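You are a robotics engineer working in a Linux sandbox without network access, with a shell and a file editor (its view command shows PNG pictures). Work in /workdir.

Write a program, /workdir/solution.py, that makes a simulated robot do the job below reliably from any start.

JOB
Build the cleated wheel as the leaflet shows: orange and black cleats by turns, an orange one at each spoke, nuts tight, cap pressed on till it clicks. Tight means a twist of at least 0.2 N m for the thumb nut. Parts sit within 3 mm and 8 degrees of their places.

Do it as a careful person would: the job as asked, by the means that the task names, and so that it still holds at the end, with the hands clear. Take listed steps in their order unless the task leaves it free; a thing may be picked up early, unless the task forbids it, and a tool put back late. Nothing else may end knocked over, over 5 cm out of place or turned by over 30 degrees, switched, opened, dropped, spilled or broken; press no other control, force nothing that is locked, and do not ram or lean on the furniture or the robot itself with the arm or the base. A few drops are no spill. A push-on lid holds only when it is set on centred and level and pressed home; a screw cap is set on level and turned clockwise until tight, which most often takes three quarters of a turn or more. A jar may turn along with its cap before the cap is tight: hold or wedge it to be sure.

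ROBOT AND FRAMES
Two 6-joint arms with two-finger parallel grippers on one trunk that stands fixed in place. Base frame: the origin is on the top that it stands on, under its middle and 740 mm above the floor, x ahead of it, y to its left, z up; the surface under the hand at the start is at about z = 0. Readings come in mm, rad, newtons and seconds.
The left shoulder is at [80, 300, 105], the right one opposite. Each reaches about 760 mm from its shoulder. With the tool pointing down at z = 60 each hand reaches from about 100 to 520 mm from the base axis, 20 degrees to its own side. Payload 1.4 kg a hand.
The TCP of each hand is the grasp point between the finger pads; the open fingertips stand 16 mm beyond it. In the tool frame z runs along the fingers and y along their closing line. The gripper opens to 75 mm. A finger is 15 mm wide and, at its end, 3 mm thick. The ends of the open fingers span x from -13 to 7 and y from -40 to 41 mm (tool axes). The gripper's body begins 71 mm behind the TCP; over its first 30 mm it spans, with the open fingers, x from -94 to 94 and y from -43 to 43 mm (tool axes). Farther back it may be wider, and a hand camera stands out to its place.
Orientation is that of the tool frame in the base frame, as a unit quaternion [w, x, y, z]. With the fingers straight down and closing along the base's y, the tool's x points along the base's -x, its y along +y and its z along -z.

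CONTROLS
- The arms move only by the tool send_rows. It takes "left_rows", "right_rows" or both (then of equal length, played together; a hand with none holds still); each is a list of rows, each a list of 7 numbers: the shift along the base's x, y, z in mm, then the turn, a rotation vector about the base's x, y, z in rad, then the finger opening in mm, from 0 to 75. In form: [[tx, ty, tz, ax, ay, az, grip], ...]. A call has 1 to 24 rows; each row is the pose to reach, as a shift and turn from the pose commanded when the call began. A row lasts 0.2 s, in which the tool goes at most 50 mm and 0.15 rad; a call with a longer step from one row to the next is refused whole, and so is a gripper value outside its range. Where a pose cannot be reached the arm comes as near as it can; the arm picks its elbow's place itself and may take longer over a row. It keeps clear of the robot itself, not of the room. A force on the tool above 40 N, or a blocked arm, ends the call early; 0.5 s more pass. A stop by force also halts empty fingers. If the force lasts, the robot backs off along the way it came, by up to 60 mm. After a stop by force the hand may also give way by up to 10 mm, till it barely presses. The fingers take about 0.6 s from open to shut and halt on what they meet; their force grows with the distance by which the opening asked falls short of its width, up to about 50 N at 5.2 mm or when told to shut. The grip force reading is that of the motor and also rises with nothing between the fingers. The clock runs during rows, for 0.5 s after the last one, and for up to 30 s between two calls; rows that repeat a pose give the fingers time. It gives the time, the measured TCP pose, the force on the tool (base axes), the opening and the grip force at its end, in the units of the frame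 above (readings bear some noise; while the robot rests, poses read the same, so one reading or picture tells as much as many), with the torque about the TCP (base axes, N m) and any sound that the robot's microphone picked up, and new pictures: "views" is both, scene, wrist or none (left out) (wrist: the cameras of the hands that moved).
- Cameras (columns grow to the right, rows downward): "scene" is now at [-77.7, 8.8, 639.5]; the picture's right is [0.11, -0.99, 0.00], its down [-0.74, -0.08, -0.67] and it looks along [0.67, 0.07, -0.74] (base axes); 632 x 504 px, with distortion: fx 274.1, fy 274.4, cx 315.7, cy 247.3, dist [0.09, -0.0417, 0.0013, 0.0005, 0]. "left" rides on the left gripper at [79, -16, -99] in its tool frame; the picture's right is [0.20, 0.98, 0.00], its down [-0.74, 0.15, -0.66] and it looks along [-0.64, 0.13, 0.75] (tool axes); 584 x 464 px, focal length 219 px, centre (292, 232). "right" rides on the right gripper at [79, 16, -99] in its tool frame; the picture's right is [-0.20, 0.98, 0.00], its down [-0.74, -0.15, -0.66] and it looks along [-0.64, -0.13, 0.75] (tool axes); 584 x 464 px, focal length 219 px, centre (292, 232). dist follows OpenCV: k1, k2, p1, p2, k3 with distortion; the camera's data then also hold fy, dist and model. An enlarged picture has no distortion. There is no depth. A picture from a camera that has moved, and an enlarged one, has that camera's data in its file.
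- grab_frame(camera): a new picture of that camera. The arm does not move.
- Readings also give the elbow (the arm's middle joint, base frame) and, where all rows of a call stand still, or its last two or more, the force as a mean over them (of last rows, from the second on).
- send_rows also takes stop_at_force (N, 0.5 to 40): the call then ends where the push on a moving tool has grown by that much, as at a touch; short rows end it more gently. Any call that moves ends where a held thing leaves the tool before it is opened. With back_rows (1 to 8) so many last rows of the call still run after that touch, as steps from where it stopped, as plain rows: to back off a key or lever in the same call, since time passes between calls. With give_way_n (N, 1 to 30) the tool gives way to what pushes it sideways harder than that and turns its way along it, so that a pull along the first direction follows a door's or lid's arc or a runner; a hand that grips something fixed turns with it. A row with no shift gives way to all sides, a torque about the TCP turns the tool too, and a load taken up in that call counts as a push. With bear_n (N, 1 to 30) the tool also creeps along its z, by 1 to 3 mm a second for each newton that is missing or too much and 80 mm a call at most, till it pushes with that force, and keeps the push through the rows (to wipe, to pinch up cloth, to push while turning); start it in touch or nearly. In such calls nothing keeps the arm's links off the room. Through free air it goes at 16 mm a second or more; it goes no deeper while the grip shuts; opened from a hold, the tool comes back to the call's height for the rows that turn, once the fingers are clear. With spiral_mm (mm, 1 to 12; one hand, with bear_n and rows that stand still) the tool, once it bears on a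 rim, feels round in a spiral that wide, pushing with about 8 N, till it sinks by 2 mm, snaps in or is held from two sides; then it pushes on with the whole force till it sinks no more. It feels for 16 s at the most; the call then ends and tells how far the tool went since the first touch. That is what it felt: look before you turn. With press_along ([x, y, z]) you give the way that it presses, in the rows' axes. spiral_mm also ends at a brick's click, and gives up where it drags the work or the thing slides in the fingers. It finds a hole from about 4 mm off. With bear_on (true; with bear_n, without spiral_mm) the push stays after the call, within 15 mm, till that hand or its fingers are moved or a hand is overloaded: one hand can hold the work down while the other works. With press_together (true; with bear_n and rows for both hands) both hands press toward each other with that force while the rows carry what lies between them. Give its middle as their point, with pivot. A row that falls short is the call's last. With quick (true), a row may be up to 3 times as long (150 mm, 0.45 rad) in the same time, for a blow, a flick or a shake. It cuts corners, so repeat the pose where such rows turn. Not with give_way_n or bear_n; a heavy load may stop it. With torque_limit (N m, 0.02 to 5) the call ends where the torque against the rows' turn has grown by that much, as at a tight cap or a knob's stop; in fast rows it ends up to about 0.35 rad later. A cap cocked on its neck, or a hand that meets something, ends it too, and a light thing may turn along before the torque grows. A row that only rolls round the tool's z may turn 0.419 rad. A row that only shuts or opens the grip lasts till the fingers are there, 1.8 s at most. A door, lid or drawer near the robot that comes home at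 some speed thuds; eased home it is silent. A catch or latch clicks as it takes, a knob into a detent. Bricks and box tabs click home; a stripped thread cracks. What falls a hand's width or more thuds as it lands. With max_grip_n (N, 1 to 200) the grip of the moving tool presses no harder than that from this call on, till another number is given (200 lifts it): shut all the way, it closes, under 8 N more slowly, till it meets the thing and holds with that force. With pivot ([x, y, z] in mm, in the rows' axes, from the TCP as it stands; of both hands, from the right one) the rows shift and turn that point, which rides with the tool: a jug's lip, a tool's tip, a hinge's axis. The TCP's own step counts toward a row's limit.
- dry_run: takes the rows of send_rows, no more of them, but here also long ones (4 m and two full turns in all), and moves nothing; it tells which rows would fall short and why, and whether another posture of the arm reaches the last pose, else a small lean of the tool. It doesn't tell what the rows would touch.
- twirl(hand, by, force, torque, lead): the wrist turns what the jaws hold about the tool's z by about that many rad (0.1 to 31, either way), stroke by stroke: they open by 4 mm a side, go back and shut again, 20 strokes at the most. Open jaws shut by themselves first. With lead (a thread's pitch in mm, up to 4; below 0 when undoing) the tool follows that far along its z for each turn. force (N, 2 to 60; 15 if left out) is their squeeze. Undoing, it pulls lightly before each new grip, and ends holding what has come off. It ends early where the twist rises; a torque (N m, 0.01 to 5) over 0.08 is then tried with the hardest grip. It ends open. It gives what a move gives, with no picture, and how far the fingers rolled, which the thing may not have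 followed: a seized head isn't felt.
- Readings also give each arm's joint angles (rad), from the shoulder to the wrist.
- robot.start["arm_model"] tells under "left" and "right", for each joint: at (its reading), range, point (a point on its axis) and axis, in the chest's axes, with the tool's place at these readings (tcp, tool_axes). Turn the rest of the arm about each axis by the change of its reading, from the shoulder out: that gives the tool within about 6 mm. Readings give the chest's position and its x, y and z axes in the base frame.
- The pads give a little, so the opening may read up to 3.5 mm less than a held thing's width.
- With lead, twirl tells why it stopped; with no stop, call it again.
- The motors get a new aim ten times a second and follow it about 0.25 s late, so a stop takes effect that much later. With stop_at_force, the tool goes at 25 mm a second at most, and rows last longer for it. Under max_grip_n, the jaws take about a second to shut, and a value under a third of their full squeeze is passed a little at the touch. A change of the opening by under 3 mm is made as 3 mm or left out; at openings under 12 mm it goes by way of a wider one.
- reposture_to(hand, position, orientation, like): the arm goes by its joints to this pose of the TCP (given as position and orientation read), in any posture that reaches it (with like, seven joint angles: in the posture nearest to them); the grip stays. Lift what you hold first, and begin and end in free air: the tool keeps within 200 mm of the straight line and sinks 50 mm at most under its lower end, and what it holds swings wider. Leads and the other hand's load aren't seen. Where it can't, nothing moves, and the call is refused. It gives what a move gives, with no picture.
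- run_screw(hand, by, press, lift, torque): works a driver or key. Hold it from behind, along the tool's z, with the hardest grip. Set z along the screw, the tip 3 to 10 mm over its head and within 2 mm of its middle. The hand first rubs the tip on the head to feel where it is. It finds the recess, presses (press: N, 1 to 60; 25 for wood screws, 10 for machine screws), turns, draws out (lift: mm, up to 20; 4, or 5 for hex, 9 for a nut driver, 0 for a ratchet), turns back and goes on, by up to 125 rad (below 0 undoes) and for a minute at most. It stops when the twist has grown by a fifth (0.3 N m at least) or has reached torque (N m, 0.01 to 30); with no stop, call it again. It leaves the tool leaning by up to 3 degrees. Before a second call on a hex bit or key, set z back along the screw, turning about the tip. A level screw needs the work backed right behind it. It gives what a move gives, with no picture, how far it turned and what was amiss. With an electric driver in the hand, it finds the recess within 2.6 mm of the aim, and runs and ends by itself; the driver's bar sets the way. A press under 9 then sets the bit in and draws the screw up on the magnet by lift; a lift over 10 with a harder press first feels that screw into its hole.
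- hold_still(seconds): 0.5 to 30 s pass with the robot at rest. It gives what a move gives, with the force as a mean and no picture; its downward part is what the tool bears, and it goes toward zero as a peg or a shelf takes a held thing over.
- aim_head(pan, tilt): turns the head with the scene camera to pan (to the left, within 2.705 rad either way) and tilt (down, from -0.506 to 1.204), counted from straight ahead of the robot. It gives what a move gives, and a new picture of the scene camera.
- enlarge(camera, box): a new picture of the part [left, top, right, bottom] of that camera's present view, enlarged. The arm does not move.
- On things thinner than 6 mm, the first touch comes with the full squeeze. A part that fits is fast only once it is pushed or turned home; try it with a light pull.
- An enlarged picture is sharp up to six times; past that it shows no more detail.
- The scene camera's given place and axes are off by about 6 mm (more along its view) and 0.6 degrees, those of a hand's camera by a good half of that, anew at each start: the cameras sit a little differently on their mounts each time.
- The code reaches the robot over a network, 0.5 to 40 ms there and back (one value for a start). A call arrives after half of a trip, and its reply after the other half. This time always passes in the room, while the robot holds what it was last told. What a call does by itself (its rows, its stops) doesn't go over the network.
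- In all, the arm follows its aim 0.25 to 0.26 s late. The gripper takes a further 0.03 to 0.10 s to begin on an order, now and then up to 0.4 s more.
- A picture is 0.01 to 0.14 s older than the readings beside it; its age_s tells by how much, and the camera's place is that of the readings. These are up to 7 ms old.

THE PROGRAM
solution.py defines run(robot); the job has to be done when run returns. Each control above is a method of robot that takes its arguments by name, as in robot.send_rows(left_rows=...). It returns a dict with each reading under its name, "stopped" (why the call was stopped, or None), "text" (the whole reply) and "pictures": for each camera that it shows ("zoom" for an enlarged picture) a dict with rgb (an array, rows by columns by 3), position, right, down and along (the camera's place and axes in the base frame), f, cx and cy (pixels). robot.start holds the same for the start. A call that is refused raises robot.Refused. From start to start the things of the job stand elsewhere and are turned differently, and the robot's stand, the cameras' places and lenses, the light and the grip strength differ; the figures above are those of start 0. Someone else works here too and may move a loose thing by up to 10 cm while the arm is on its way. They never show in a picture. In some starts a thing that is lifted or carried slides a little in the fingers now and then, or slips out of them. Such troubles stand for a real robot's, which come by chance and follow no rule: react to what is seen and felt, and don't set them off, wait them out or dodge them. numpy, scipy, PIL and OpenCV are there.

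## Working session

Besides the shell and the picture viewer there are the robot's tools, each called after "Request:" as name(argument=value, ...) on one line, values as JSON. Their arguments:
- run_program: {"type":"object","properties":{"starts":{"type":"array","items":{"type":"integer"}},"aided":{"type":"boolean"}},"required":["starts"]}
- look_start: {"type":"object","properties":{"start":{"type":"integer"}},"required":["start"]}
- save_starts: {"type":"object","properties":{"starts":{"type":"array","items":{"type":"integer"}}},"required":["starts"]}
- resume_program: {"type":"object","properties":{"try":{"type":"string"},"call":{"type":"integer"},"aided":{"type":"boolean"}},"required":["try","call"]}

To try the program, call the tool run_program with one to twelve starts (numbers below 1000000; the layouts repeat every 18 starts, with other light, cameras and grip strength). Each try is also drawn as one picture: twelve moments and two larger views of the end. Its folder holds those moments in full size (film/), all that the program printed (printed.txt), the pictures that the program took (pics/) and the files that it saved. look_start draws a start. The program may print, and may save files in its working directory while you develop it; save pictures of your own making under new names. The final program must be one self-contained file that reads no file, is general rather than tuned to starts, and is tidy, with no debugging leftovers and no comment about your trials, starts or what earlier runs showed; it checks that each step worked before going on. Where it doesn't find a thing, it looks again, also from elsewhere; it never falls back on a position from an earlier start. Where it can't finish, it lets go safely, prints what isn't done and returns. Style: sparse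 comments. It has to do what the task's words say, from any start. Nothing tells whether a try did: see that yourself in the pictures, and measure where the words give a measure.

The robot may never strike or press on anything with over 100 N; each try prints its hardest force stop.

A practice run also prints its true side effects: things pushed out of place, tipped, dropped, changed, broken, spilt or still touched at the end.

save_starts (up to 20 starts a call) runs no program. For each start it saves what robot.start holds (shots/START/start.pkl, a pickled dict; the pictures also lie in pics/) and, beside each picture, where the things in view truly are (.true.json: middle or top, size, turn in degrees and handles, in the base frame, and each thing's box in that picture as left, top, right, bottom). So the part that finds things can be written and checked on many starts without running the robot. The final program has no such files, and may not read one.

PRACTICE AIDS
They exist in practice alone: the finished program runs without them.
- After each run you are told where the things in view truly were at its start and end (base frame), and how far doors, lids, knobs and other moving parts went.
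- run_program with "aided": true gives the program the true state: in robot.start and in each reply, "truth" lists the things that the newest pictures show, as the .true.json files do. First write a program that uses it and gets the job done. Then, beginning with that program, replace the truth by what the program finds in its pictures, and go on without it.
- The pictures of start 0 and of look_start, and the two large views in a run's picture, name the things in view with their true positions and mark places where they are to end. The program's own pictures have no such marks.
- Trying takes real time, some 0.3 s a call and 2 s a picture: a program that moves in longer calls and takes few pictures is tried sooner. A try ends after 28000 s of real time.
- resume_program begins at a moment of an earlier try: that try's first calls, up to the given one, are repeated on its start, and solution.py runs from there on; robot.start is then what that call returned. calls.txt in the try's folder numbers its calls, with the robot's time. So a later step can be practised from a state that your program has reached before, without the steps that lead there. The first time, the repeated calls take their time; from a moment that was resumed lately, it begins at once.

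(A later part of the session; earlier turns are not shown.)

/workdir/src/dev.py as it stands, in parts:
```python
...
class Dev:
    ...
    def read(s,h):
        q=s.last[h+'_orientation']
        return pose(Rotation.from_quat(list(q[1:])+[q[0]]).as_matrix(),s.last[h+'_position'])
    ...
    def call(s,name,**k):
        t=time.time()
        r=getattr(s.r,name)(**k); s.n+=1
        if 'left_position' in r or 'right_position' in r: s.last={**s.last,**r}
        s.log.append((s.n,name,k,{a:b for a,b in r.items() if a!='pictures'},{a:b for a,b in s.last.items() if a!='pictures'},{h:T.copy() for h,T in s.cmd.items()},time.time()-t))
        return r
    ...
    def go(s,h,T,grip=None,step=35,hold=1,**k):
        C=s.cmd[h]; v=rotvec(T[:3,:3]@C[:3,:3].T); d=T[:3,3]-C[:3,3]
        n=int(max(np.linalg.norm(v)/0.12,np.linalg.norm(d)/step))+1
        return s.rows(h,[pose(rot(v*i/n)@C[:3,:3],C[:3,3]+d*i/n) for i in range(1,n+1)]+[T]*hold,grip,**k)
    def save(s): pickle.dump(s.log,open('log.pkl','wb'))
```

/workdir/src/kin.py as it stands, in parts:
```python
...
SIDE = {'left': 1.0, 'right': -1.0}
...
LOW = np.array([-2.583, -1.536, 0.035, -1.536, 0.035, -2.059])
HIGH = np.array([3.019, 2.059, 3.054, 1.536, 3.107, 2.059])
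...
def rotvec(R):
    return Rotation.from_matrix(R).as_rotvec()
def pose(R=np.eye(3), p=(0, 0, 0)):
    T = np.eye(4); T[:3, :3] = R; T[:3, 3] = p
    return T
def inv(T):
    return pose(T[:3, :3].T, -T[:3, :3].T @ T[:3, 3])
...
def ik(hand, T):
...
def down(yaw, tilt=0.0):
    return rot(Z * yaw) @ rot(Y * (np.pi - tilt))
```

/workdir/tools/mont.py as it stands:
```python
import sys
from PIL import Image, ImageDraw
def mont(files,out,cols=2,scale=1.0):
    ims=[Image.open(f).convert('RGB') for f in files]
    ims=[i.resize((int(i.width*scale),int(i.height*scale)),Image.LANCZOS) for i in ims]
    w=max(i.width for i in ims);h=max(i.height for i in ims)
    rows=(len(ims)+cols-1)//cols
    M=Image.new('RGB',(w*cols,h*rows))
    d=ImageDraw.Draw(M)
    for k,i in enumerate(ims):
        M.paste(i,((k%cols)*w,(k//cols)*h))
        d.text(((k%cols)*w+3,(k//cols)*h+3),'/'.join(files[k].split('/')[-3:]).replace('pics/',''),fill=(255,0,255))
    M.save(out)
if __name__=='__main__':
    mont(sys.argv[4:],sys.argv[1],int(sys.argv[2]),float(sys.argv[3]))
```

Request:
run_program(starts=[0])

```text
start 0: the program crashed; ended at 43 s after 46 calls; force stops 0; side effects: none; picture: runs/003_start0/film.png
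truly, at the start (base frame, mm): wheel drum middle [252.0, 250.0, 23.0], turned -95.0 degrees; tall cleat middle [355.0, -171.0, 27.0], turned -82.0 degrees; low cleat middle [368.0, -270.0, 27.0], turned -82.0 degrees; tall cleat middle [361.0, -220.0, 27.0], turned -82.0 degrees; low cleat middle [374.0, -319.0, 27.0], turned -82.0 degrees; tall cleat middle [404.0, -164.0, 27.0], turned -82.0 degrees; low cleat middle [417.0, -263.0, 27.0], turned -82.0 degrees; tall cleat middle [411.0, -213.0, 27.0], turned -82.0 degrees; low cleat middle [424.0, -313.0, 27.0], turned -82.0 degrees; tall cleat middle [454.0, -157.0, 27.0], turned -82.0 degrees; low cleat middle [467.0, -256.0, 27.0], turned -82.0 degrees; tall cleat middle [460.0, -207.0, 27.0], turned -82.0 degrees; low cleat middle [474.0, -306.0, 27.0], turned -82.0 degrees; clamp plate middle [292.0, 446.0, 8.0], turned -114.0 degrees; flanged bearing middle [470.0, 240.0, 11.0], turned -83.0 degrees; thumb nut middle [261.0, -339.0, 13.0], turned -65.0 degrees
truly, at the end (base frame, mm): wheel drum middle [252.0, 250.0, 23.0], turned -95.0 degrees; tall cleat middle [355.0, -171.0, 27.0], turned -82.0 degrees; low cleat middle [368.0, -270.0, 27.0], turned -82.0 degrees; tall cleat middle [361.0, -220.0, 27.0], turned -82.0 degrees; low cleat middle [374.0, -319.0, 27.0], turned -82.0 degrees; tall cleat middle [404.0, -164.0, 27.0], turned -82.0 degrees; low cleat middle [417.0, -263.0, 27.0], turned -82.0 degrees; tall cleat middle [411.0, -213.0, 27.0], turned -82.0 degrees; low cleat middle [424.0, -313.0, 27.0], turned -82.0 degrees; tall cleat middle [454.0, -157.0, 27.0], turned -82.0 degrees; low cleat middle [467.0, -256.0, 27.0], turned -82.0 degrees; tall cleat middle [460.0, -207.0, 27.0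], turned -82.0 degrees; low cleat middle [474.0, -306.0, 27.0], turned -82.0 degrees; clamp plate middle [292.0, 446.0, 8.0], turned -114.0 degrees; flanged bearing middle [470.0, 240.0, 11.0], turned -83.0 degrees; thumb nut middle [261.0, -339.0, 13.0], turned -65.0 degrees
] [ -8.6  28.5 -23.4  35.1 -14.3  -7.4] [0.7, -0.6, 0.7] [0.04, 0.0, 0.02] 27.0
ax2 1 [-1.6 -1.5 -2.6] [ -8.6  28.1 -20.   33.1 -14.3  -7.4] [0.1, -0.1, -0.9] [0.0, -0.05, 0.01] 27.8
ax2 2 [-1.4 -1.3 -3.3] [ -8.6  27.7 -17.6  29.1 -14.3  -7.4] [-0.2, -0.4, 0.3] [0.0, 0.03, 0.02] 28.5
ax2 3 [-1.  -0.4 -2.1] [ -6.6  27.3 -20.1  28.1 -14.3  -7.4] [0.0, -0.3, -0.2] [0.01, 0.0, 0.03] 29.3
ax2 4 [-1.2 -0.7 -2.5] [ -6.6  26.8 -19.7  28.1 -14.3  -7.4] [-0.8, -0.2, -0.2] [0.04, 0.02, 0.02] 30.0
ax2 6 [-1.3 -0.5 -2.5] [ -5.6  25.9 -17.7  27.  -14.3  -7.4] [0.2, -1.1, 0.7] [0.02, -0.02, 0.02] 30.8
ax2 8 [-0.8  0.4  0. ] [ -5.6  25.9 -27.6  31.  -14.3  -7.4] [-1.2, -1.2, 0.1] [-0.01, -0.02, 0.01] 31.5
ax2 6 [-0.8  0.8  1.9] [ -5.6  25.9 -36.7  37.  -14.3  -5.4] [-1.1, -0.3, -0.1] [-0.02, 0.0, 0.04] 32.2
ax2 4 [-0.7  0.4  2.4] [ -5.6  26.8 -38.7  40.1 -14.3  -5.4] [-0.7, 0.7, 1.2] [0.0, 0.03, 0.03] 33.0
ax2 2 [-0.9  0.5  2.6] [ -5.6  27.7 -40.6  41.1 -14.3  -5.4] [1.0, 1.1, 0.4] [0.0, 0.06, 0.01] 33.7
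ax2 0 [-1.   0.2  2. ] [ -5.6  28.5 -38.4  42.1 -14.3  -5.4] [0.0, 0.2, 0.9] [-0.01, -0.02, 0.04] 34.5
ax2 -2 [-0.8  0.2  2.6] [ -5.6  29.3 -40.2  45.2 -14.3  -5.4] [0.7, -0.2, 1.2] [-0.02, 0.0, 0.0] 35.2
ax2 -4 [-1.3  0.   1.1] [ -5.6  30.  -36.9  42.2 -14.3  -5.4] [-0.4, 0.4, 0.8] [-0.02, -0.01, 0.07] 36.0
ax2 0 [-1.2 -0.9 -2.1] [ -6.6  28.5 -23.4  31.1 -14.3  -5.4] [-1.6, 0.3, -0.7] [0.01, -0.01, 0.03] 36.7
dither [-1.1 -0.6 -0. ] [ -3.6  26.5 -28.4  35.1  -9.3  -0.4] [-1.4, -0.5, -0.4] [-0.02, 0.02, -0.02] 39.9
dither [-0.2 -0.4  0.7] [ -6.6  29.5 -35.4  38.1 -11.3  -1.4] [-1.0, -0.7, -0.7] [0.02, 0.0, 0.01] 43.0
Traceback (most recent call last):
  File "solution.py", line 23, in run
    D.rows(h,[fk(h,q+sg*amp*(1-i/12)*(-1)**i) for i in range(13)]); rep('dither')
    ~~~~~~^^^^^^^^^^^^^^^^^^^^^^^^^^^^^^^^^^^^^^^^^^^^^^^^^^^^^^^^
  File "/workdir/src/dev.py", line 23, in rows
    r=s.call('send_rows',**{h+'_rows':rows},**k)
  File "/workdir/src/dev.py", line 13, in call
    r=getattr(s.r,name)(**k); s.n+=1
Refused: row 2 steps farther than a row can; nothing moved
```

```bash
cd /workdir; cat $(ls -d runs/* | tail -1)/printed.txt | cut -c1-600
```

```text
/workdir/runs/003_start0 True
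time_s: 2.5
left_position: [396.7, 295.7, 114.7]
left_orientation: [-0.009, 0.0, 1.0, -0.003]
left_contact_force: [0.5, -0.3, -0.4]
left_moment: [-0.01, 0.0, 0.04]
left_opening: 75.1
left_grip_force: 0.0
left_joint angles: [0.009, 0.442, 0.0, 1.328, 1.389, 1.566, 0.01]
left_elbow: [193.0, 298.9, 343.9]
right_position: [277.7, -110.6, 149.8]
right_orientation: [0.074, -0.297, 0.952, 0.029]
right_contact_force: [0.1, 0.2, 0.0]
right_moment: [0.01, 0.05, -0.01]
right_opening: 75.1
right_grip_force: 0.0
right_joint angles: [0.703, 0.087, 0.0, 1.621, 1.276, 1.576, 0.098]
right_elbow: [93.1, -272.1, 368.2]
right joints allow a turn about the tool's z of: [1.92, -2.269]
chest position: [0.2, 0.1, 105.2]
chest axes: [[1.0, 0.0, 0.0], [0.0, 1.0, 0.0], [0.0, 0.0, 1.0]]
head pan, tilt: [0.106, 0.838]
{'stopped': None, 'text': 'right hand would fall short: row 1 (row 1: joint 4 at its end (1 is at the shoulder); short by 38.0 mm and 0.0 rad; no clear posture reaches the last pose from here; it does with the tool turned by [0.262, -0.052, 0.035] rad about the base axes)', 'right hand would fall short': 'row 1 (row 1: joint 4 at its end (1 is at the shoulder); short by 38.0 mm and 0.0 rad; no clear posture reaches the last pose from here; it does with the tool turned by [0.262, -0.052, 0.035] rad about the base axes)', 'pictures': {}}
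go [-2.3 -0.6 -0.2] [ -5.6  29.5 -30.4  42.1 -16.3  -8.4] [0.1, 0.2, 0.0] [0.01, 0.05, -0.01] 2.5
hold [-2.1 -0.8 -0.2] [ -5.6  29.5 -30.4  42.1 -16.3  -8.4] [0.7, -0.4, -0.4] [-0.03, 0.03, 0.03] 4.1
hold [-2.1 -0.8 -0.2] [ -5.6  29.5 -30.4  42.1 -16.3  -8.4] [1.2, 0.5, -0.2] [0.01, 0.0, 0.01] 7.6
ax0 1 [-2.9 -0.7 -0.3] [ -3.4  26.6 -27.3  40.  -15.9  -5.3] [-1.0, -1.0, -0.7] [-0.01, -0.04, 0.04] 8.3
ax0 2 [-3.5 -1.3 -0.4] [ -4.3  23.7 -24.3  39.9 -15.5  -4.2] [-1.0, 0.1, -0.5] [0.02, 0.02, 0.01] 9.1
ax0 3 [-3.7 -1.   0.5] [ -2.2  20.8 -24.2  39.7 -15.1  -2.1] [-0.6, -0.4, -1.0] [0.01, 0.0, -0.01] 9.8
ax0 4 [-4.3 -1.2  0.4] [ -2.   19.9 -23.   39.6 -14.6  -0. ] [-0.7, -0.3, -1.2] [-0.02, -0.01, 0.03] 10.6
ax0 6 [-4.4 -1.2  0.3] [ -0.8  18.1 -21.8  39.2 -13.8   2.1] [-0.8, -1.5, -0.8] [0.01, 0.02, -0.02] 11.3
ax0 8 [-4.4 -1.8  0.3] [ -2.6  17.2 -19.4  38.8 -13.    1.2] [-1.2, -0.3, 0.3] [0.01, 0.0, 0.01] 12.1
ax0 6 [-2.5 -1.8  0.4] [ -6.8  23.1 -25.8  39.2 -13.8  -2.9] [-0.5, 0.0, 0.7] [0.0, 0.03, -0.01] 12.8
ax0 4 [-1.5 -0.9 -0.1] [ -7.   26.9 -30.   37.6 -14.6  -5. ] [0.8, 1.2, 0.0] [-0.01, 0.0, 0.03] 13.6
ax0 2 [ 0.1 -0.5  0. ] [ -8.3  32.7 -34.3  37.9 -15.5  -8.2] [1.4, 0.6, 1.1] [0.02, 0.03, -0.01] 14.3
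ax0 0 [ 0.  -0.7 -1.6] [ -8.6  36.5 -33.4  38.1 -16.3 -10.4] [1.4, 0.5, 0.4] [0.0, 0.04, 0.0] 15.1
ax0 -2 [-0.4  0.4 -1. ] [ -5.9  35.3 -34.5  37.4 -17.2  -7.7] [1.5, 1.1, 0.2] [-0.01, 0.02, 0.02] 15.8
ax0 -4 [-0.7  1.3 -1.2] [ -3.3  38.  -35.5  37.6 -16.1  -5. ] [1.6, 0.3, 0.5] [0.0, 0.02, 0.01] 16.6
ax0 0 [-3.8  0.3 -1.3] [  0.4  28.5 -24.4  38.1 -16.3   1.6] [-1.4, -0.4, -0.1] [-0.02, -0.01, -0.01] 17.3
ax1 1 [-3.8 -0.6 -1.3] [ -2.1  26.  -21.7  36.9 -16.8  -0.9] [0.4, -0.4, 0.4] [0.02, -0.02, 0.02] 18.1
ax1 2 [-3.6 -0.8 -0.8] [ -3.6  23.5 -21.1  36.7 -17.3  -3.4] [-0.8, -1.2, -0.8] [-0.01, 0.02, 0.0] 18.8
ax1 3 [-3.5 -0.9  0. ] [ -4.1  21.  -22.4  36.5 -15.8  -3.8] [-0.1, -0.3, -0.8] [0.01, 0.02, 0.01] 19.5
ax1 4 [-3.1 -1.1  0. ] [ -4.6  21.5 -22.7  36.3 -16.3  -6.3] [-0.2, 0.8, 0.0] [0.0, -0.02, 0.03] 20.3
ax1 6 [-3.7 -1.7 -0.1] [ -6.6  18.4 -19.2  35.8 -17.3  -8.1] [-0.3, 0.0, -0.2] [0.02, 0.0, 0.02] 21.0
ax1 8 [-3.  -2.3 -0.3] [ -7.5  18.3 -18.7  35.2 -18.2  -8.9] [-0.8, -1.9, -0.7] [0.03, 0.02, 0.02] 21.8
ax1 6 [-2.7 -0.6 -0.3] [ -4.6  23.4 -24.2  35.8 -17.3  -6.1] [0.2, -0.3, 0.7] [-0.04, 0.04, 0.02] 22.5
ax1 4 [-2.5  0.9  0. ] [ -1.6  28.5 -29.7  36.3 -16.3  -1.3] [0.0, 0.2, 0.2] [0.05, 0.05, -0.03] 23.3
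ax1 2 [-2.1  2.4  0.1] [  0.4  31.5 -35.1  36.7 -15.3   3.6] [0.2, 1.4, 1.1] [0.0, 0.02, -0.01] 24.0
ax1 0 [-1.3  2.5 -1.5] [  0.4  36.5 -33.4  35.1 -14.3   5.6] [-0.5, 1.0, 0.7] [-0.01, 0.02, -0.02] 24.8
ax1 -2 [-0.8  2.4 -1.6] [ -0.5  40.5 -35.7  35.5 -15.3   3.5] [1.0, 1.0, 0.5] [0.02, 0.02, -0.01] 25.5
ax1 -4 [-0.8  1.1 -1.9] [ -2.4  38.4 -33.9  35.9 -14.3   1.5] [0.6, 1.0, 0.1] [-0.02, 0.0, -0.02] 26.3
ax1 0 [-1.7 -1.6 -1.8] [ -8.6  28.5 -23.4  35.1 -14.3  -7.4] [0.7, -0.6, 0.7] [0.04, 0.0, 0.02] 27.0
ax2 1 [-1.6 -1.5 -2.6] [ -8.6  28.1 -20.   33.1 -14.3  -7.4] [0.1, -0.1, -0.9] [0.0, -0.05, 0.01] 27.8
ax2 2 [-1.4 -1.3 -3.3] [ -8.6  27.7 -17.6  29.1 -14.3  -7.4] [-0.2, -0.4, 0.3] [0.0, 0.03, 0.02] 28.5
ax2 3 [-1.  -0.4 -2.1] [ -6.6  27.3 -20.1  28.1 -14.3  -7.4] [0.0, -0.3, -0.2] [0.01, 0.0, 0.03] 29.3
ax2 4 [-1.2 -0.7 -2.5] [ -6.6  26.8 -19.7  28.1 -14.3  -7.4] [-0.8, -0.2, -0.2] [0.04, 0.02, 0.02] 30.0
ax2 6 [-1.3 -0.5 -2.5] [ -5.6  25.9 -17.7  27.  -14.3  -7.4] [0.2, -1.1, 0.7] [0.02, -0.02, 0.02] 30.8
ax2 8 [-0.8  0.4  0. ] [ -5.6  25.9 -27.6  31.  -14.3  -7.4] [-1.2, -1.2, 0.1] [-0.01, -0.02, 0.01] 31.5
ax2 6 [-0.8  0.8  1.9] [ -5.6  25.9 -36.7  37.  -14.3  -5.4] [-1.1, -0.3, -0.1] [-0.02, 0.0, 0.04] 32.2
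ax2 4 [-0.7  0.4  2.4] [ -5.6  26.8 -38.7  40.1 -14.3  -5.4] [-0.7, 0.7, 1.2] [0.0, 0.03, 0.03] 33.0
ax2 2 [-0.9  0.5  2.6] [ -5.6  27.7 -40.6  41.1 -14.3  -5.4] [1.0, 1.1, 0.4] [0.0, 0.06, 0.01] 33.7
ax2 0 [-1.   0.2  2. ] [ -5.6  28.5 -38.4  42.1 -14.3  -5.4] [0.0, 0.2, 0.9] [-0.01, -0.02, 0.04] 34.5
ax2 -2 [-0.8  0.2  2.6] [ -5.6  29.3 -40.2  45.2 -14.3  -5.4] [0.7, -0.2, 1.2] [-0.02, 0.0, 0.0] 35.2
ax2 -4 [-1.3  0.   1.1] [ -5.6  30.  -36.9  42.2 -14.3  -5.4] [-0.4, 0.4, 0.8] [-0.02, -0.01, 0.07] 36.0
ax2 0 [-1.2 -0.9 -2.1] [ -6.6  28.5 -23.4  31.1 -14.3  -5.4] [-1.6, 0.3, -0.7] [0.01, -0.01, 0.03] 36.7
dither [-1.1 -0.6 -0. ] [ -3.6  26.5 -28.4  35.1  -9.3  -0.4] [-1.4, -0.5, -0.4] [-0.02, 0.02, -0.02] 39.9
dither [-0.2 -0.4  0.7] [ -6.6  29.5 -35.4  38.1 -11.3  -1.4] [-1.0, -0.7, -0.7] [0.02, 0.0, 0.01] 43.0
Traceback (most recent call last):
  File "solution.py", line 23, in run
    D.rows(h,[fk(h,q+sg*amp*(1-i/12)*(-1)**i) for i in range(13)]); rep('dither')
    ~~~~~~^^^^^^^^^^^^^^^^^^^^^^^^^^^^^^^^^^^^^^^^^^^^^^^^^^^^^^^^
  File "/workdir/src/dev.py", line 23, in rows
    r=s.call('send_rows',**{h+'_rows':rows},**k)
  File "/workdir/src/dev.py", line 13, in call
    r=getattr(s.r,name)(**k); s.n+=1
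Refused: row 2 steps farther than a row can; nothing moved
```

```bash
cd /workdir; cat >> src/dev.py <<'EOF'
    def cam(s,h):
        sg=-SIDE[h]
        R=np.array([[-.2*sg,.98,0],[-.74,-.15*sg,-.66],[-.64,-.13*sg,.75]]).T
        u,_,v=np.linalg.svd(R)
        return pose(u@v,(79,16*sg,-99))
    def zoom(s,h,P,size):
        C=s.read(h)@s.cam(h); p=(inv(C)@np.r_[P,1])[:3]
        u=292+219.1*p[0]/p[2]; v=232+219.1*p[1]/p[2]; w=np.clip(219.1*size/p[2]/2,39,231)
        u=np.clip(u,w*1.258,584-w*1.258); v=np.clip(v,w,464-w)
        return s.call('enlarge',camera=h,box=[int(u-w*1.258),int(v-w),int(u+w*1.258),int(v+w)])
    def camat(s,h,c,yaw,tilt):
        R=down(yaw,tilt); T=pose(R,np.array(c)-R@s.cam(h)[:3,3])
        q=ik(h,T); assert q is not None and (q>LOW).all() and (q<HIGH).all(),(T,q)
        return T
EOF
cat > tmp/t.py <<'EOF'
import sys,pickle; sys.path.insert(0,'src')
from kin import *
np.set_printoptions(precision=1,suppress=True,linewidth=150)
for s in range(0,18,2):
    d=pickle.load(open(f'shots/{s}/start.pkl','rb'))
    for h in SIDE:
        q=d[h+'_orientation'];T=pose(Rotation.from_quat(q[1:]+q[:1]).as_matrix(),d[h+'_position'])
        p=d['pictures'][h];C=pose(np.array([p['right'],p['down'],p['along']]).T,p['position'])
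        M=inv(T)@C
        print(s,h,np.degrees(rotvec(T[:3,:3]@down(0).T)),M[:3,3],1000*rotvec(M[:3,:3]),p['f'],p.get('dist'))
EOF
python3 tmp/t.py
cat > solution.py <<'EOF'
import sys,os; sys.path.insert(0,'/workdir/src')
def run(robot):
    from dev import Dev,np,pose,down,ik,fk,rot,rotvec,time
    np.set_printoptions(precision=1,suppress=True,linewidth=150)
    D=Dev(robot)
    def view(h,c,yaw,tilt,zs):
        T=D.camat(h,c,yaw,tilt); print(T[:3,3])
        D.go(h,T,views='wrist')
        print(D.n,h,1000*(D.q(h)-ik(h,D.cmd[h])))
        for P,s in zs: D.zoom(h,P,s)
    view('left',(252,250,230),0,0.45,[((252,250,46),170),((320,250,46),40),((252,315,46),40),((252,250,46),110),((470,240,11),70),((385,215,8),70)])
    view('left',(292,446,200),0.5,0.45,[((292,446,4),170),((292,446,14),70),((470,240,11),70)])
    view('left',(300,330,150),-0.5,0.0,[((470,240,11),70),((385,215,8),70)])
    view('right',(365,-245,180),0,0.3,[((361,-220,49),45),((368,-270,49),45),((414,-238,4),220)])
    view('right',(261,-339,170),0,0.3,[((261,-339,25),50),((361,-220,27),70)])
    view('right',(200,-290,160),0.6,0.0,[((280,-70,50),170),((280,-70,80),70),((361,-220,27),70),((368,-270,27),70),((385,-385,13),50)])
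    view('right',(250,-110,260),0.8,0.4,[((280,-70,40),200)])
    for n in ('send_rows','enlarge'):
        t=[l[-1] for l in D.log if l[1]==n]; print(n,np.array(t))
    D.save()
EOF
```

```text
0 left [-0.3  1.   0.1] [ 78.2 -16.6 -99.6] [-601.  -487.3 1303.9] 219.1 None
0 right [ 0.5  1.8 -0.1] [ 79.9  17.2 -99. ] [-512.4 -632.7 1689. ] 219.1 None
2 left [0.1 1.7 0.2] [  77.9  -16.8 -100. ] [-598.2 -489.6 1301.5] 219.1 None
2 right [ 0.5  1.9 -0.2] [ 80.1  17.  -99. ] [-515.6 -634.4 1686.6] 219.1 None
4 left [-0.3  1.4 -0.1] [ 78.1 -16.6 -99.7] [-597.9 -487.5 1303. ] 219.1 None
4 right [ 0.3  1.4 -0.1] [ 79.8  17.  -99. ] [-514.  -630.1 1689.8] 219.1 None
6 left [-0.3  0.7 -0.1] [ 78.  -16.8 -99.8] [-601.  -487.2 1301.5] 219.1 None
6 right [ 0.5  1.6 -0.1] [ 79.8  17.1 -99. ] [-514.6 -633.5 1686.8] 219.1 None
8 left [-0.3  0.7 -0. ] [  78.1  -16.5 -100.2] [-598.9 -488.3 1303. ] 219.1 None
8 right [ 0.3  1.7 -0.5] [ 79.5  17.3 -99.1] [-513.8 -632.7 1690.3] 219.1 None
10 left [-0.3  0.6 -0. ] [  78.1  -16.5 -100.1] [-596.7 -488.7 1305.2] 219.1 None
10 right [0.3 1.9 0.1] [ 80.   17.1 -98.9] [-514.7 -633.4 1691.5] 219.1 None
12 left [-0.5  1.6 -0. ] [  78.   -16.9 -100. ] [-601.5 -488.1 1304.9] 219.1 None
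12 right [0.5 1.5 0. ] [ 80.1  17.2 -99.3] [-515.  -634.5 1690.9] 219.1 None
14 left [-0.2  1.3 -0. ] [ 77.8 -16.3 -99.9] [-597.9 -489.8 1304. ] 219.1 None
14 right [ 0.3  1.9 -0.1] [ 79.8  16.9 -98.8] [-516.  -632.9 1689.1] 219.1 None
16 left [-0.3  1.1 -0. ] [  78.1  -16.8 -100. ] [-598.  -488.7 1303.9] 219.1 None
16 right [0.2 0.1 0. ] [ 80.1  17.1 -99.2] [-514.2 -634.  1690.3] 219.1 None
```

Request:
run_program(starts=[0])

```text
start 0: the program ran to its end; ended at 16 s after 29 calls; force stops 0; side effects: none; picture: runs/004_start0/film.png
truly, at the start (base frame, mm): wheel drum middle [252.0, 250.0, 23.0], turned -95.0 degrees; tall cleat middle [355.0, -171.0, 27.0], turned -82.0 degrees; low cleat middle [368.0, -270.0, 27.0], turned -82.0 degrees; tall cleat middle [361.0, -220.0, 27.0], turned -82.0 degrees; low cleat middle [374.0, -319.0, 27.0], turned -82.0 degrees; tall cleat middle [404.0, -164.0, 27.0], turned -82.0 degrees; low cleat middle [417.0, -263.0, 27.0], turned -82.0 degrees; tall cleat middle [411.0, -213.0, 27.0], turned -82.0 degrees; low cleat middle [424.0, -313.0, 27.0], turned -82.0 degrees; tall cleat middle [454.0, -157.0, 27.0], turned -82.0 degrees; low cleat middle [467.0, -256.0, 27.0], turned -82.0 degrees; tall cleat middle [460.0, -207.0, 27.0], turned -82.0 degrees; low cleat middle [474.0, -306.0, 27.0], turned -82.0 degrees; clamp plate middle [292.0, 446.0, 8.0], turned -114.0 degrees; flanged bearing middle [470.0, 240.0, 11.0], turned -83.0 degrees; thumb nut middle [261.0, -339.0, 13.0], turned -65.0 degrees
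truly, at the end (base frame, mm): wheel drum middle [252.0, 250.0, 23.0], turned -95.0 degrees; tall cleat middle [355.0, -171.0, 27.0], turned -82.0 degrees; low cleat middle [368.0, -270.0, 27.0], turned -82.0 degrees; tall cleat middle [361.0, -220.0, 27.0], turned -82.0 degrees; low cleat middle [374.0, -319.0, 27.0], turned -82.0 degrees; tall cleat middle [404.0, -164.0, 27.0], turned -82.0 degrees; low cleat middle [417.0, -263.0, 27.0], turned -82.0 degrees; tall cleat middle [411.0, -213.0, 27.0], turned -82.0 degrees; low cleat middle [424.0, -313.0, 27.0], turned -82.0 degrees; tall cleat middle [454.0, -157.0, 27.0], turned -82.0 degrees; low cleat middle [467.0, -256.0, 27.0], turned -82.0 degrees; tall cleat middle [460.0, -207.0, 27.0], turned -82.0 degrees; low cleat middle [474.0, -306.0, 27.0], turned -82.0 degrees; clamp plate middle [292.0, 446.0, 8.0], turned -114.0 degrees; flanged bearing middle [470.0, 240.0, 11.0], turned -83.0 degrees; thumb nut middle [261.0, -339.0, 13.0], turned -65.0 degrees
[366.2 266.  175.2]
1 left [ 0.3  3.6 -3.2  6.  -4.5 -1.5]
[384.5 514.8 145.2]
8 left [  2.4 -14.6  18.6  -4.3   7.3   1.2]
[377.  306.2  51. ]
12 left [-2.  -6.   6.1 -5.7 -3.8  6. ]
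[ 469.7 -261.   108.8]
15 right [  1.4  17.8 -17.5  11.7  -6.3   0.7]
[ 365.7 -355.    98.8]
19 right [ 4.1  8.  -3.5  5.2 11.8 10.2]
[ 274.2 -258.6   61. ]
22 right [-7.5 -1.5 -8.1 -1.  -1.8  1.5]
[339.  -41.3 199.6]
28 right [ -0.1 -11.    0.8   5.   -3.   -0.5]
send_rows [1.5 1.7 2.2 1.1 1.4 1.6 1.9]
enlarge [0.4 0.4 0.4 0.4 0.3 0.3 0.4 0.4 0.3 0.5 0.3 0.4 0.4 0.4 0.4 0.4 0.5 0.4 0.4 0.4 0.3 0.4]
```

```bash
cd /workdir; ls runs/004_start0/pics/*.png | xargs -n1 basename | tr '\n' ' '
```

```text
000_left.png 000_right.png 000_scene.png 001_left.png 002_zoom.png 003_zoom.png 004_zoom.png 005_zoom.png 006_zoom.png 007_zoom.png 008_left.png 009_zoom.png 010_zoom.png 011_zoom.png 012_left.png 014_zoom.png 015_zoom.png 016_right.png 017_zoom.png 018_zoom.png 019_zoom.png 020_right.png 021_zoom.png 022_zoom.png 023_right.png 025_zoom.png 026_zoom.png 027_zoom.png 028_zoom.png 029_zoom.png 030_right.png 031_zoom.png 
```

```bash
cd /workdir; P=runs/004_start0/pics; python3 tools/mont.py tmp/a.png 3 1 $P/00[2-7]_zoom.png $P/009_zoom.png $P/010_zoom.png $P/014_zoom.png;  python3 tools/mont.py tmp/b.png 3 1 $P/01[789]_zoom.png $P/02[15679]_zoom.png $P/031_zoom.png; cat $P/003_zoom.json
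```

```text
{"position": [252.2, 249.3, 231.3], "right": [-0.1817, 0.9793, -0.0898], "down": [0.3888, 0.1554, 0.9082], "along": [0.9032, 0.1301, -0.409], "f": 1292.6, "cx": 253.7, "cy": 1368.6, "age_s": 0.044}
```

View /workdir/tmp/a.png

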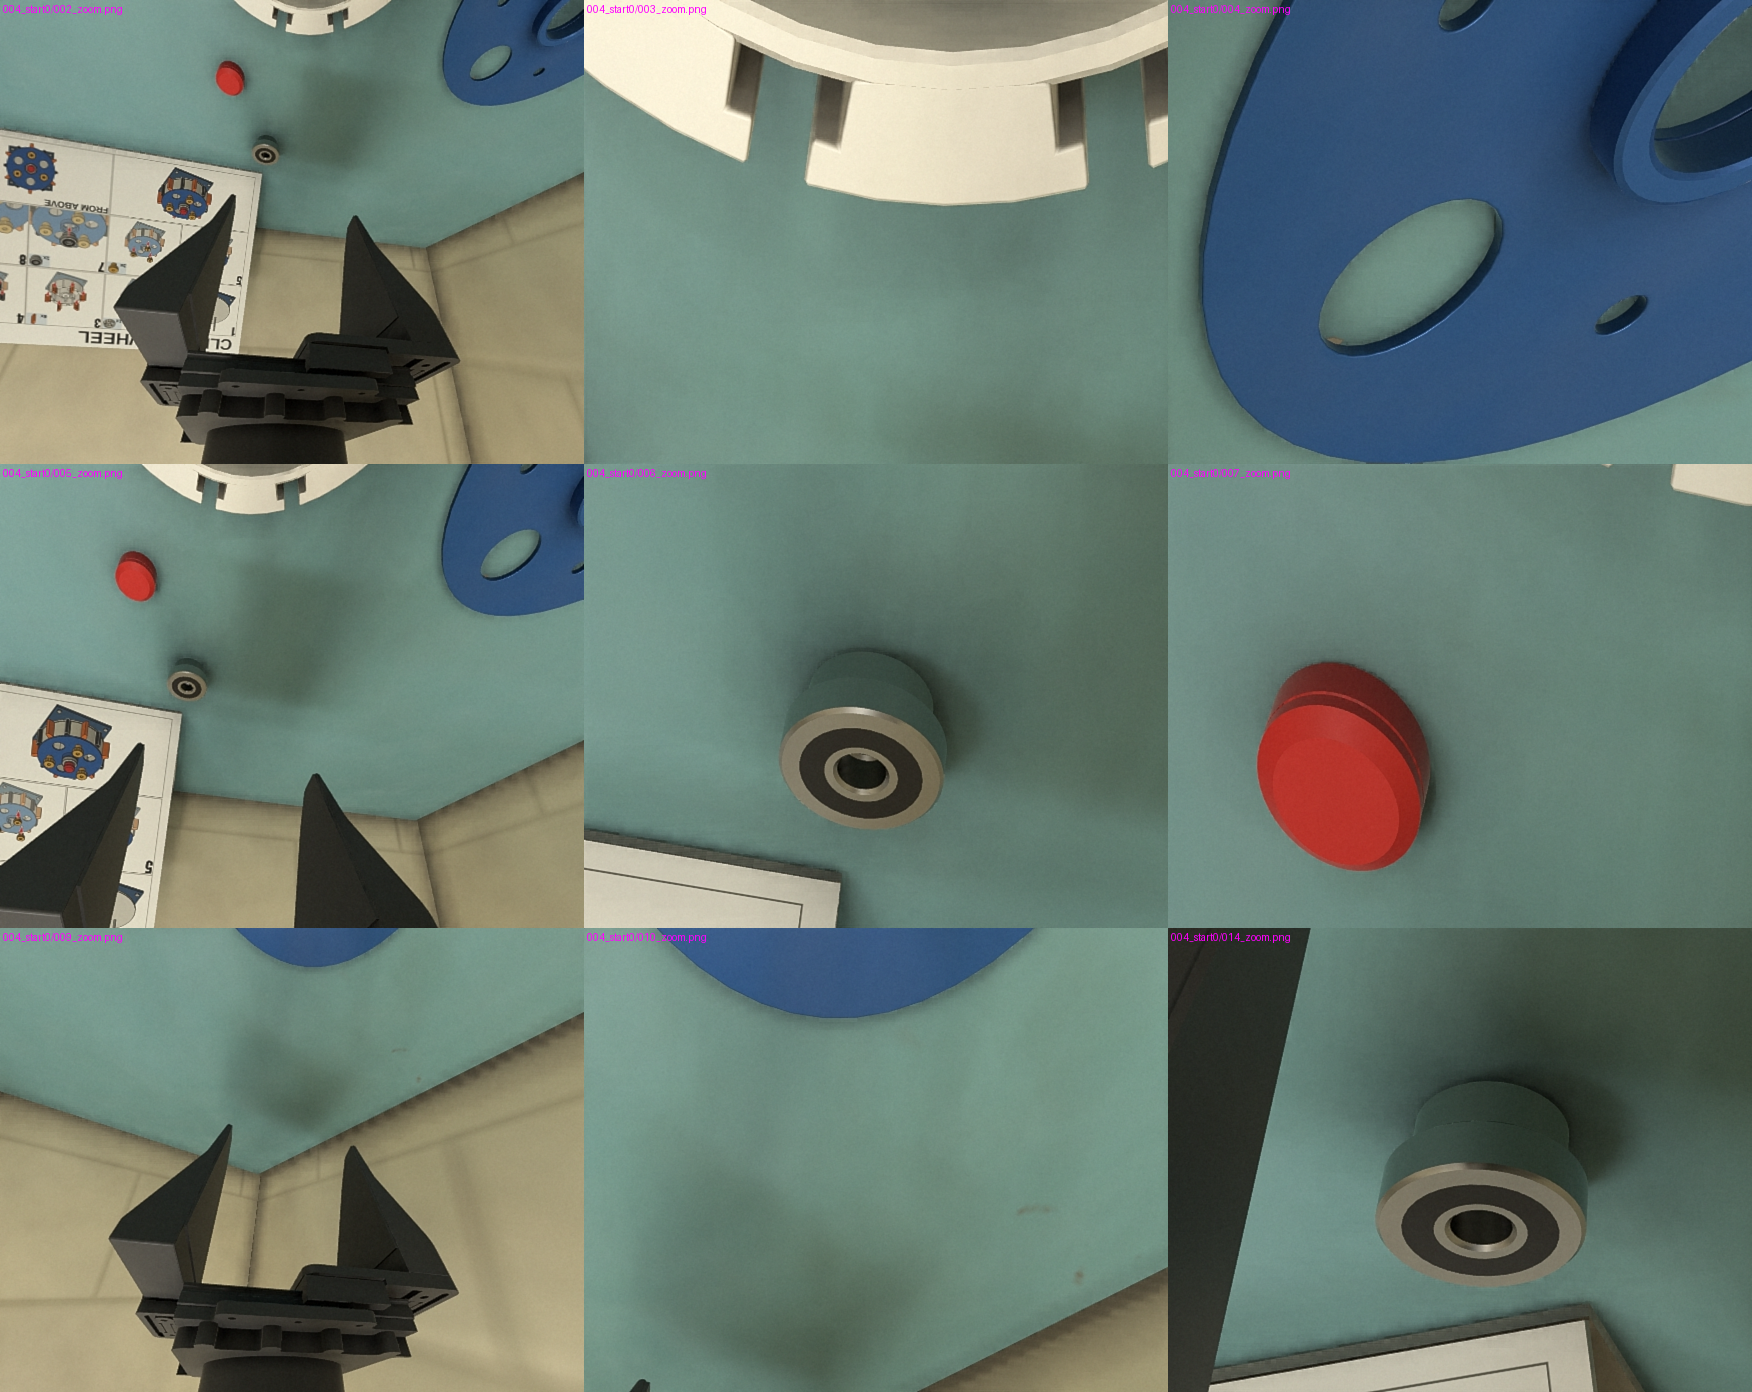

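View /workdir/tmp/b.png

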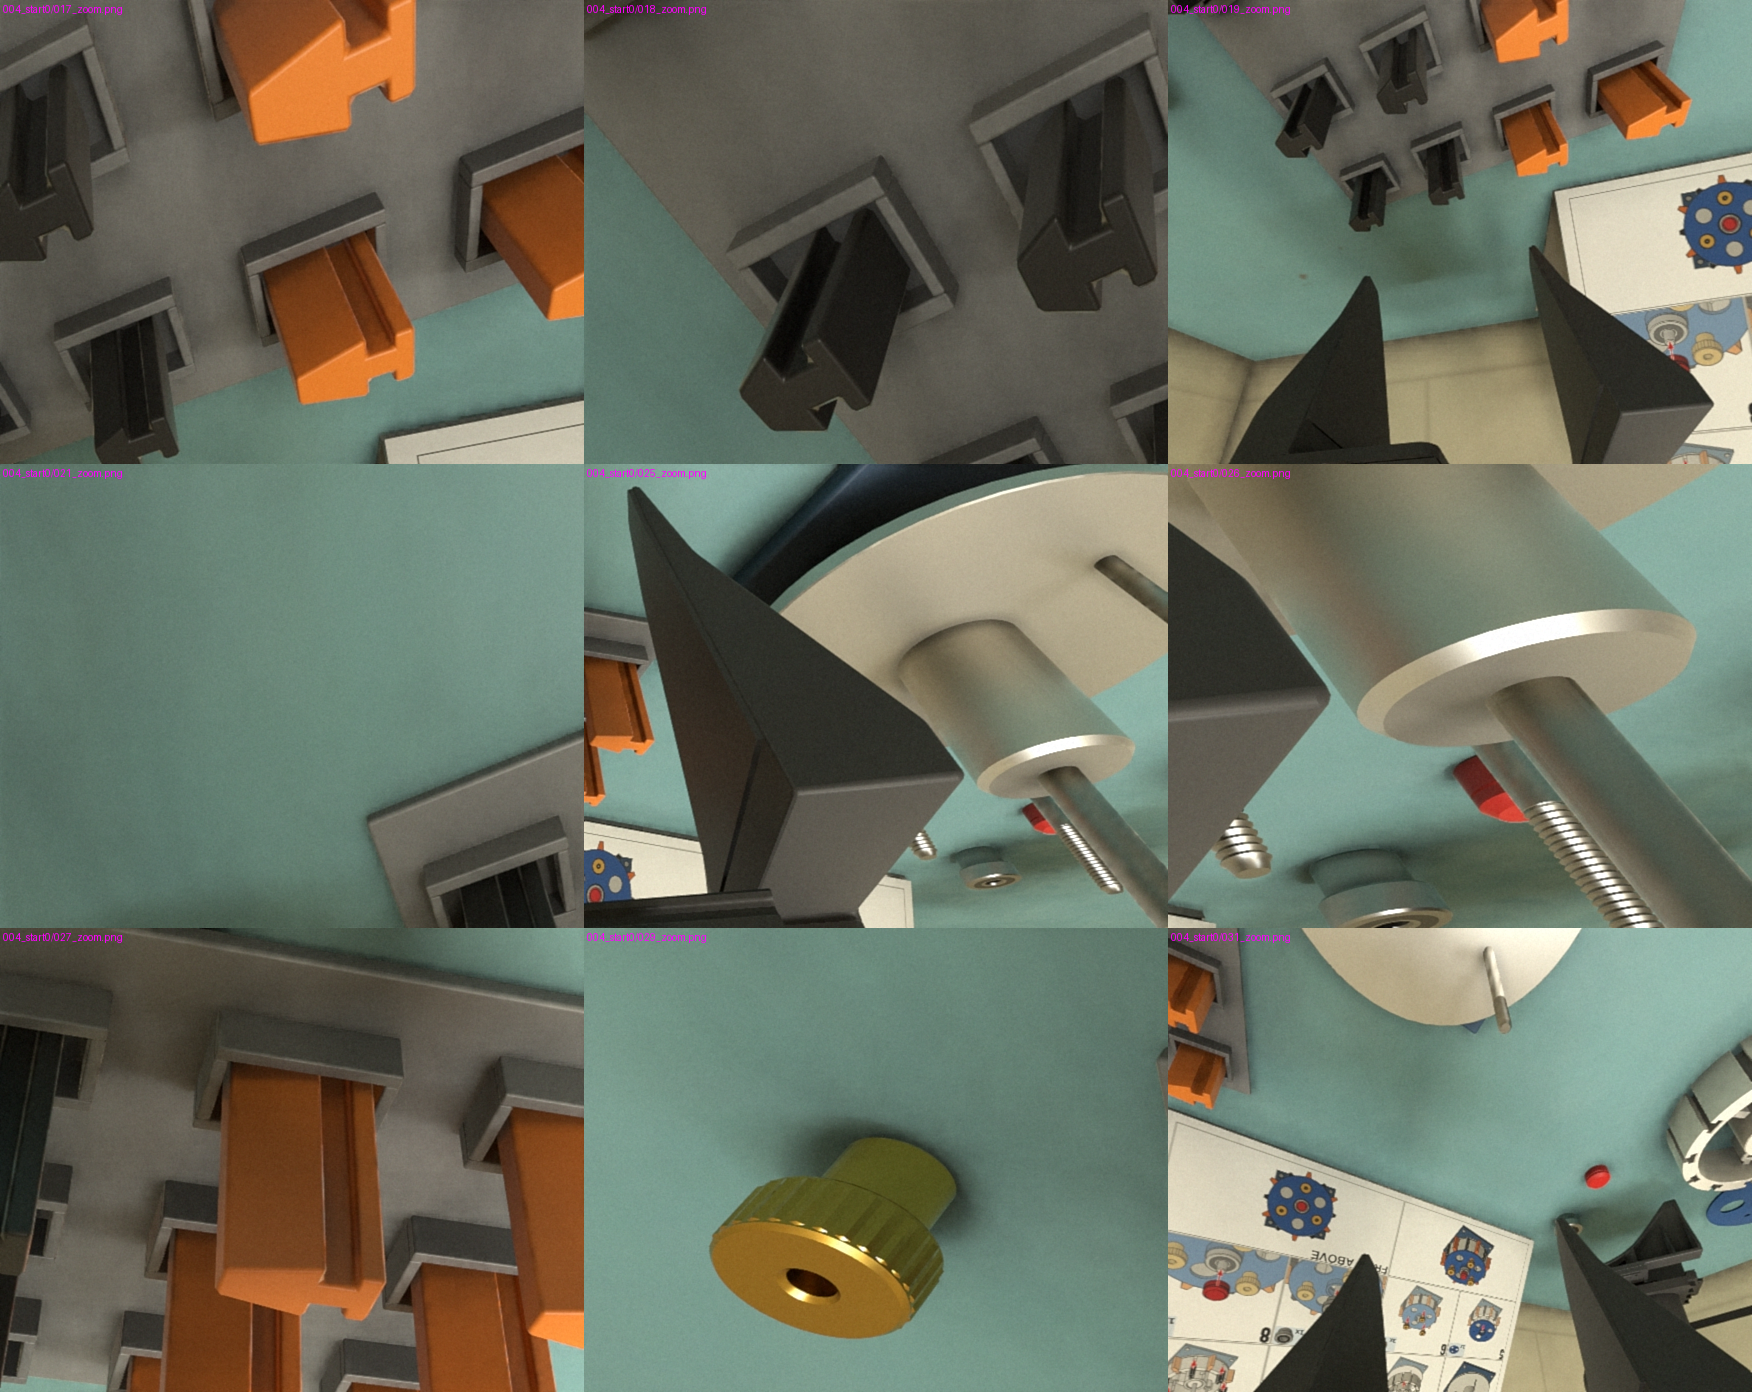

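```bash
cd /workdir; cat >> src/dev.py <<'EOF'
    def szoom(s,P,size):
        import cv2
        c=s.r.start['pictures']['scene'] if not hasattr(s,'sc') else s.sc
        p=np.array([c['right'],c['down'],c['along']])@(np.array(P,float)-c['position'])
        u,v=cv2.projectPoints(p[None],np.zeros(3),np.zeros(3),np.array([[c['f'],0,c['cx']],[0,c['fy'],c['cy']],[0,0,1]]),np.array(c['dist']))[0].ravel()
        w=np.clip(c['f']*size/p[2]/2,42,251)
        u=np.clip(u,w*1.254,632-w*1.254); v=np.clip(v,w,504-w)
        return s.call('enlarge',camera='scene',box=[int(u-w*1.254),int(v-w),int(u+w*1.254),int(v+w)])
EOF
cat > solution.py <<'EOF'
import sys,os; sys.path.insert(0,'/workdir/src')
def run(robot):
    from dev import Dev,np,pose,down,ik,fk,rot,rotvec,time,X,Y,Z
    np.set_printoptions(precision=1,suppress=True,linewidth=150)
    D=Dev(robot)
    def view(h,c,yaw,tilt,zs):
        T=D.camat(h,c,yaw,tilt)
        D.go(h,T)
        for P,s in zs: D.zoom(h,P,s)
    for P in [(280,-70,50),(252,250,23),(414,-238,20),(385,215,8),(470,240,11),(261,-339,13)]: D.szoom(P,100)
    view('left',(165,255,200),0,0.0,[((252,250,30),175),((185,250,46),40),((252,250,46),110)])
    view('left',(215,410,190),0.5,0.0,[((292,446,4),175),((292,446,14),70)])
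    view('left',(180,380,150),0.5,0.1,[((292,446,4),175),((292,446,14),70)])
    view('left',(180,380,200),0.0,0.1,[])
    view('left',(350,270,200),0.0,0.1,[])
    view('left',(350,270,135),-0.6,0.0,[((470,240,11),50),((385,215,8),50)])
    view('left',(350,270,200),-0.6,0.1,[])
    view('left',(300,150,200),-1.4,0.2,[((280,-70,50),170),((280,-70,90),80)])
    view('right',(310,-255,180),0,0.0,[((361,-220,40),60),((368,-270,40),60),((404,-238,20),220)])
    view('right',(190,-345,140),0,0.0,[((261,-339,15),50),((361,-220,27),70)])
    view('right',(190,-300,220),0.4,0.0,[])
    view('right',(190,-160,230),0.8,0.0,[((280,-70,50),190),((280,-70,80),110)])
    D.go('left',pose(down(-1.57,0.3),(280,130,170)))
    for yaw,g in ((0,14),(0,75),(1.57,14),(1.57,75),(1.57,40),(-0.4,14)):
        D.go('right',pose(down(yaw,0.0),(240,-100,150)),grip=g,hold=4,views='wrist')
        D.zoom('left',(240,-100,190),170); D.zoom('left',(240,-100,160),70)
    D.save()
EOF
```

```text
(no output)
```

Request:
run_program(starts=[0])

```text
start 0: the program ran to its end; ended at 41 s after 55 calls; force stops 0; side effects: none; picture: runs/005_start0/film.png
truly, at the start (base frame, mm): wheel drum middle [252.0, 250.0, 23.0], turned -95.0 degrees; tall cleat middle [355.0, -171.0, 27.0], turned -82.0 degrees; low cleat middle [368.0, -270.0, 27.0], turned -82.0 degrees; tall cleat middle [361.0, -220.0, 27.0], turned -82.0 degrees; low cleat middle [374.0, -319.0, 27.0], turned -82.0 degrees; tall cleat middle [404.0, -164.0, 27.0], turned -82.0 degrees; low cleat middle [417.0, -263.0, 27.0], turned -82.0 degrees; tall cleat middle [411.0, -213.0, 27.0], turned -82.0 degrees; low cleat middle [424.0, -313.0, 27.0], turned -82.0 degrees; tall cleat middle [454.0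, -157.0, 27.0], turned -82.0 degrees; low cleat middle [467.0, -256.0, 27.0], turned -82.0 degrees; tall cleat middle [460.0, -207.0, 27.0], turned -82.0 degrees; low cleat middle [474.0, -306.0, 27.0], turned -82.0 degrees; clamp plate middle [292.0, 446.0, 8.0], turned -114.0 degrees; flanged bearing middle [470.0, 240.0, 11.0], turned -83.0 degrees; thumb nut middle [261.0, -339.0, 13.0], turned -65.0 degrees
truly, at the end (base frame, mm): wheel drum middle [252.0, 250.0, 23.0], turned -95.0 degrees; tall cleat middle [355.0, -171.0, 27.0], turned -82.0 degrees; low cleat middle [368.0, -270.0, 27.0], turned -82.0 degrees; tall cleat middle [361.0, -220.0, 27.0], turned -82.0 degrees; low cleat middle [374.0, -319.0, 27.0], turned -82.0 degrees; low cleat middle [417.0, -263.0, 27.0], turned -82.0 degrees; tall cleat middle [411.0, -213.0, 27.0], turned -82.0 degrees; low cleat middle [424.0, -313.0, 27.0], turned -82.0 degrees; low cleat middle [467.0, -256.0, 27.0], turned -82.0 degrees; tall cleat middle [460.0, -207.0, 27.0], turned -82.0 degrees; low cleat middle [474.0, -306.0, 27.0], turned -82.0 degrees; clamp plate middle [292.0, 446.0, 8.0], turned -114.0 degrees; flanged bearing middle [470.0, 240.0, 11.0], turned -83.0 degrees; thumb nut middle [261.0, -339.0, 13.0], turned -65.0 degrees; thumb nut middle [297.0, -429.0, 13.0], turned -59.0 degrees; thumb nut middle [397.0, -387.0, 13.0], turned -102.0 degrees
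```

```bash
cd /workdir; P=runs/005_start0/pics; ls $P/*.png | xargs -n1 basename | tr '\n' ' '; python3 tools/mont.py tmp/a.png 6 0.5 $(ls $P/*.png | tail -n +4)
```

```text
000_left.png 000_right.png 000_scene.png 001_zoom.png 002_zoom.png 003_zoom.png 004_zoom.png 005_zoom.png 006_zoom.png 008_zoom.png 009_zoom.png 010_zoom.png 012_zoom.png 013_zoom.png 016_zoom.png 017_zoom.png 022_zoom.png 023_zoom.png 026_zoom.png 027_zoom.png 030_zoom.png 031_zoom.png 032_zoom.png 034_zoom.png 035_zoom.png 039_zoom.png 040_zoom.png 042_right.png 043_zoom.png 044_zoom.png 045_right.png 047_zoom.png 048_zoom.png 049_right.png 050_zoom.png 051_zoom.png 052_right.png 054_zoom.png 055_zoom.png 056_right.png 057_zoom.png 058_zoom.png 059_right.png 061_zoom.png 062_zoom.png 
```

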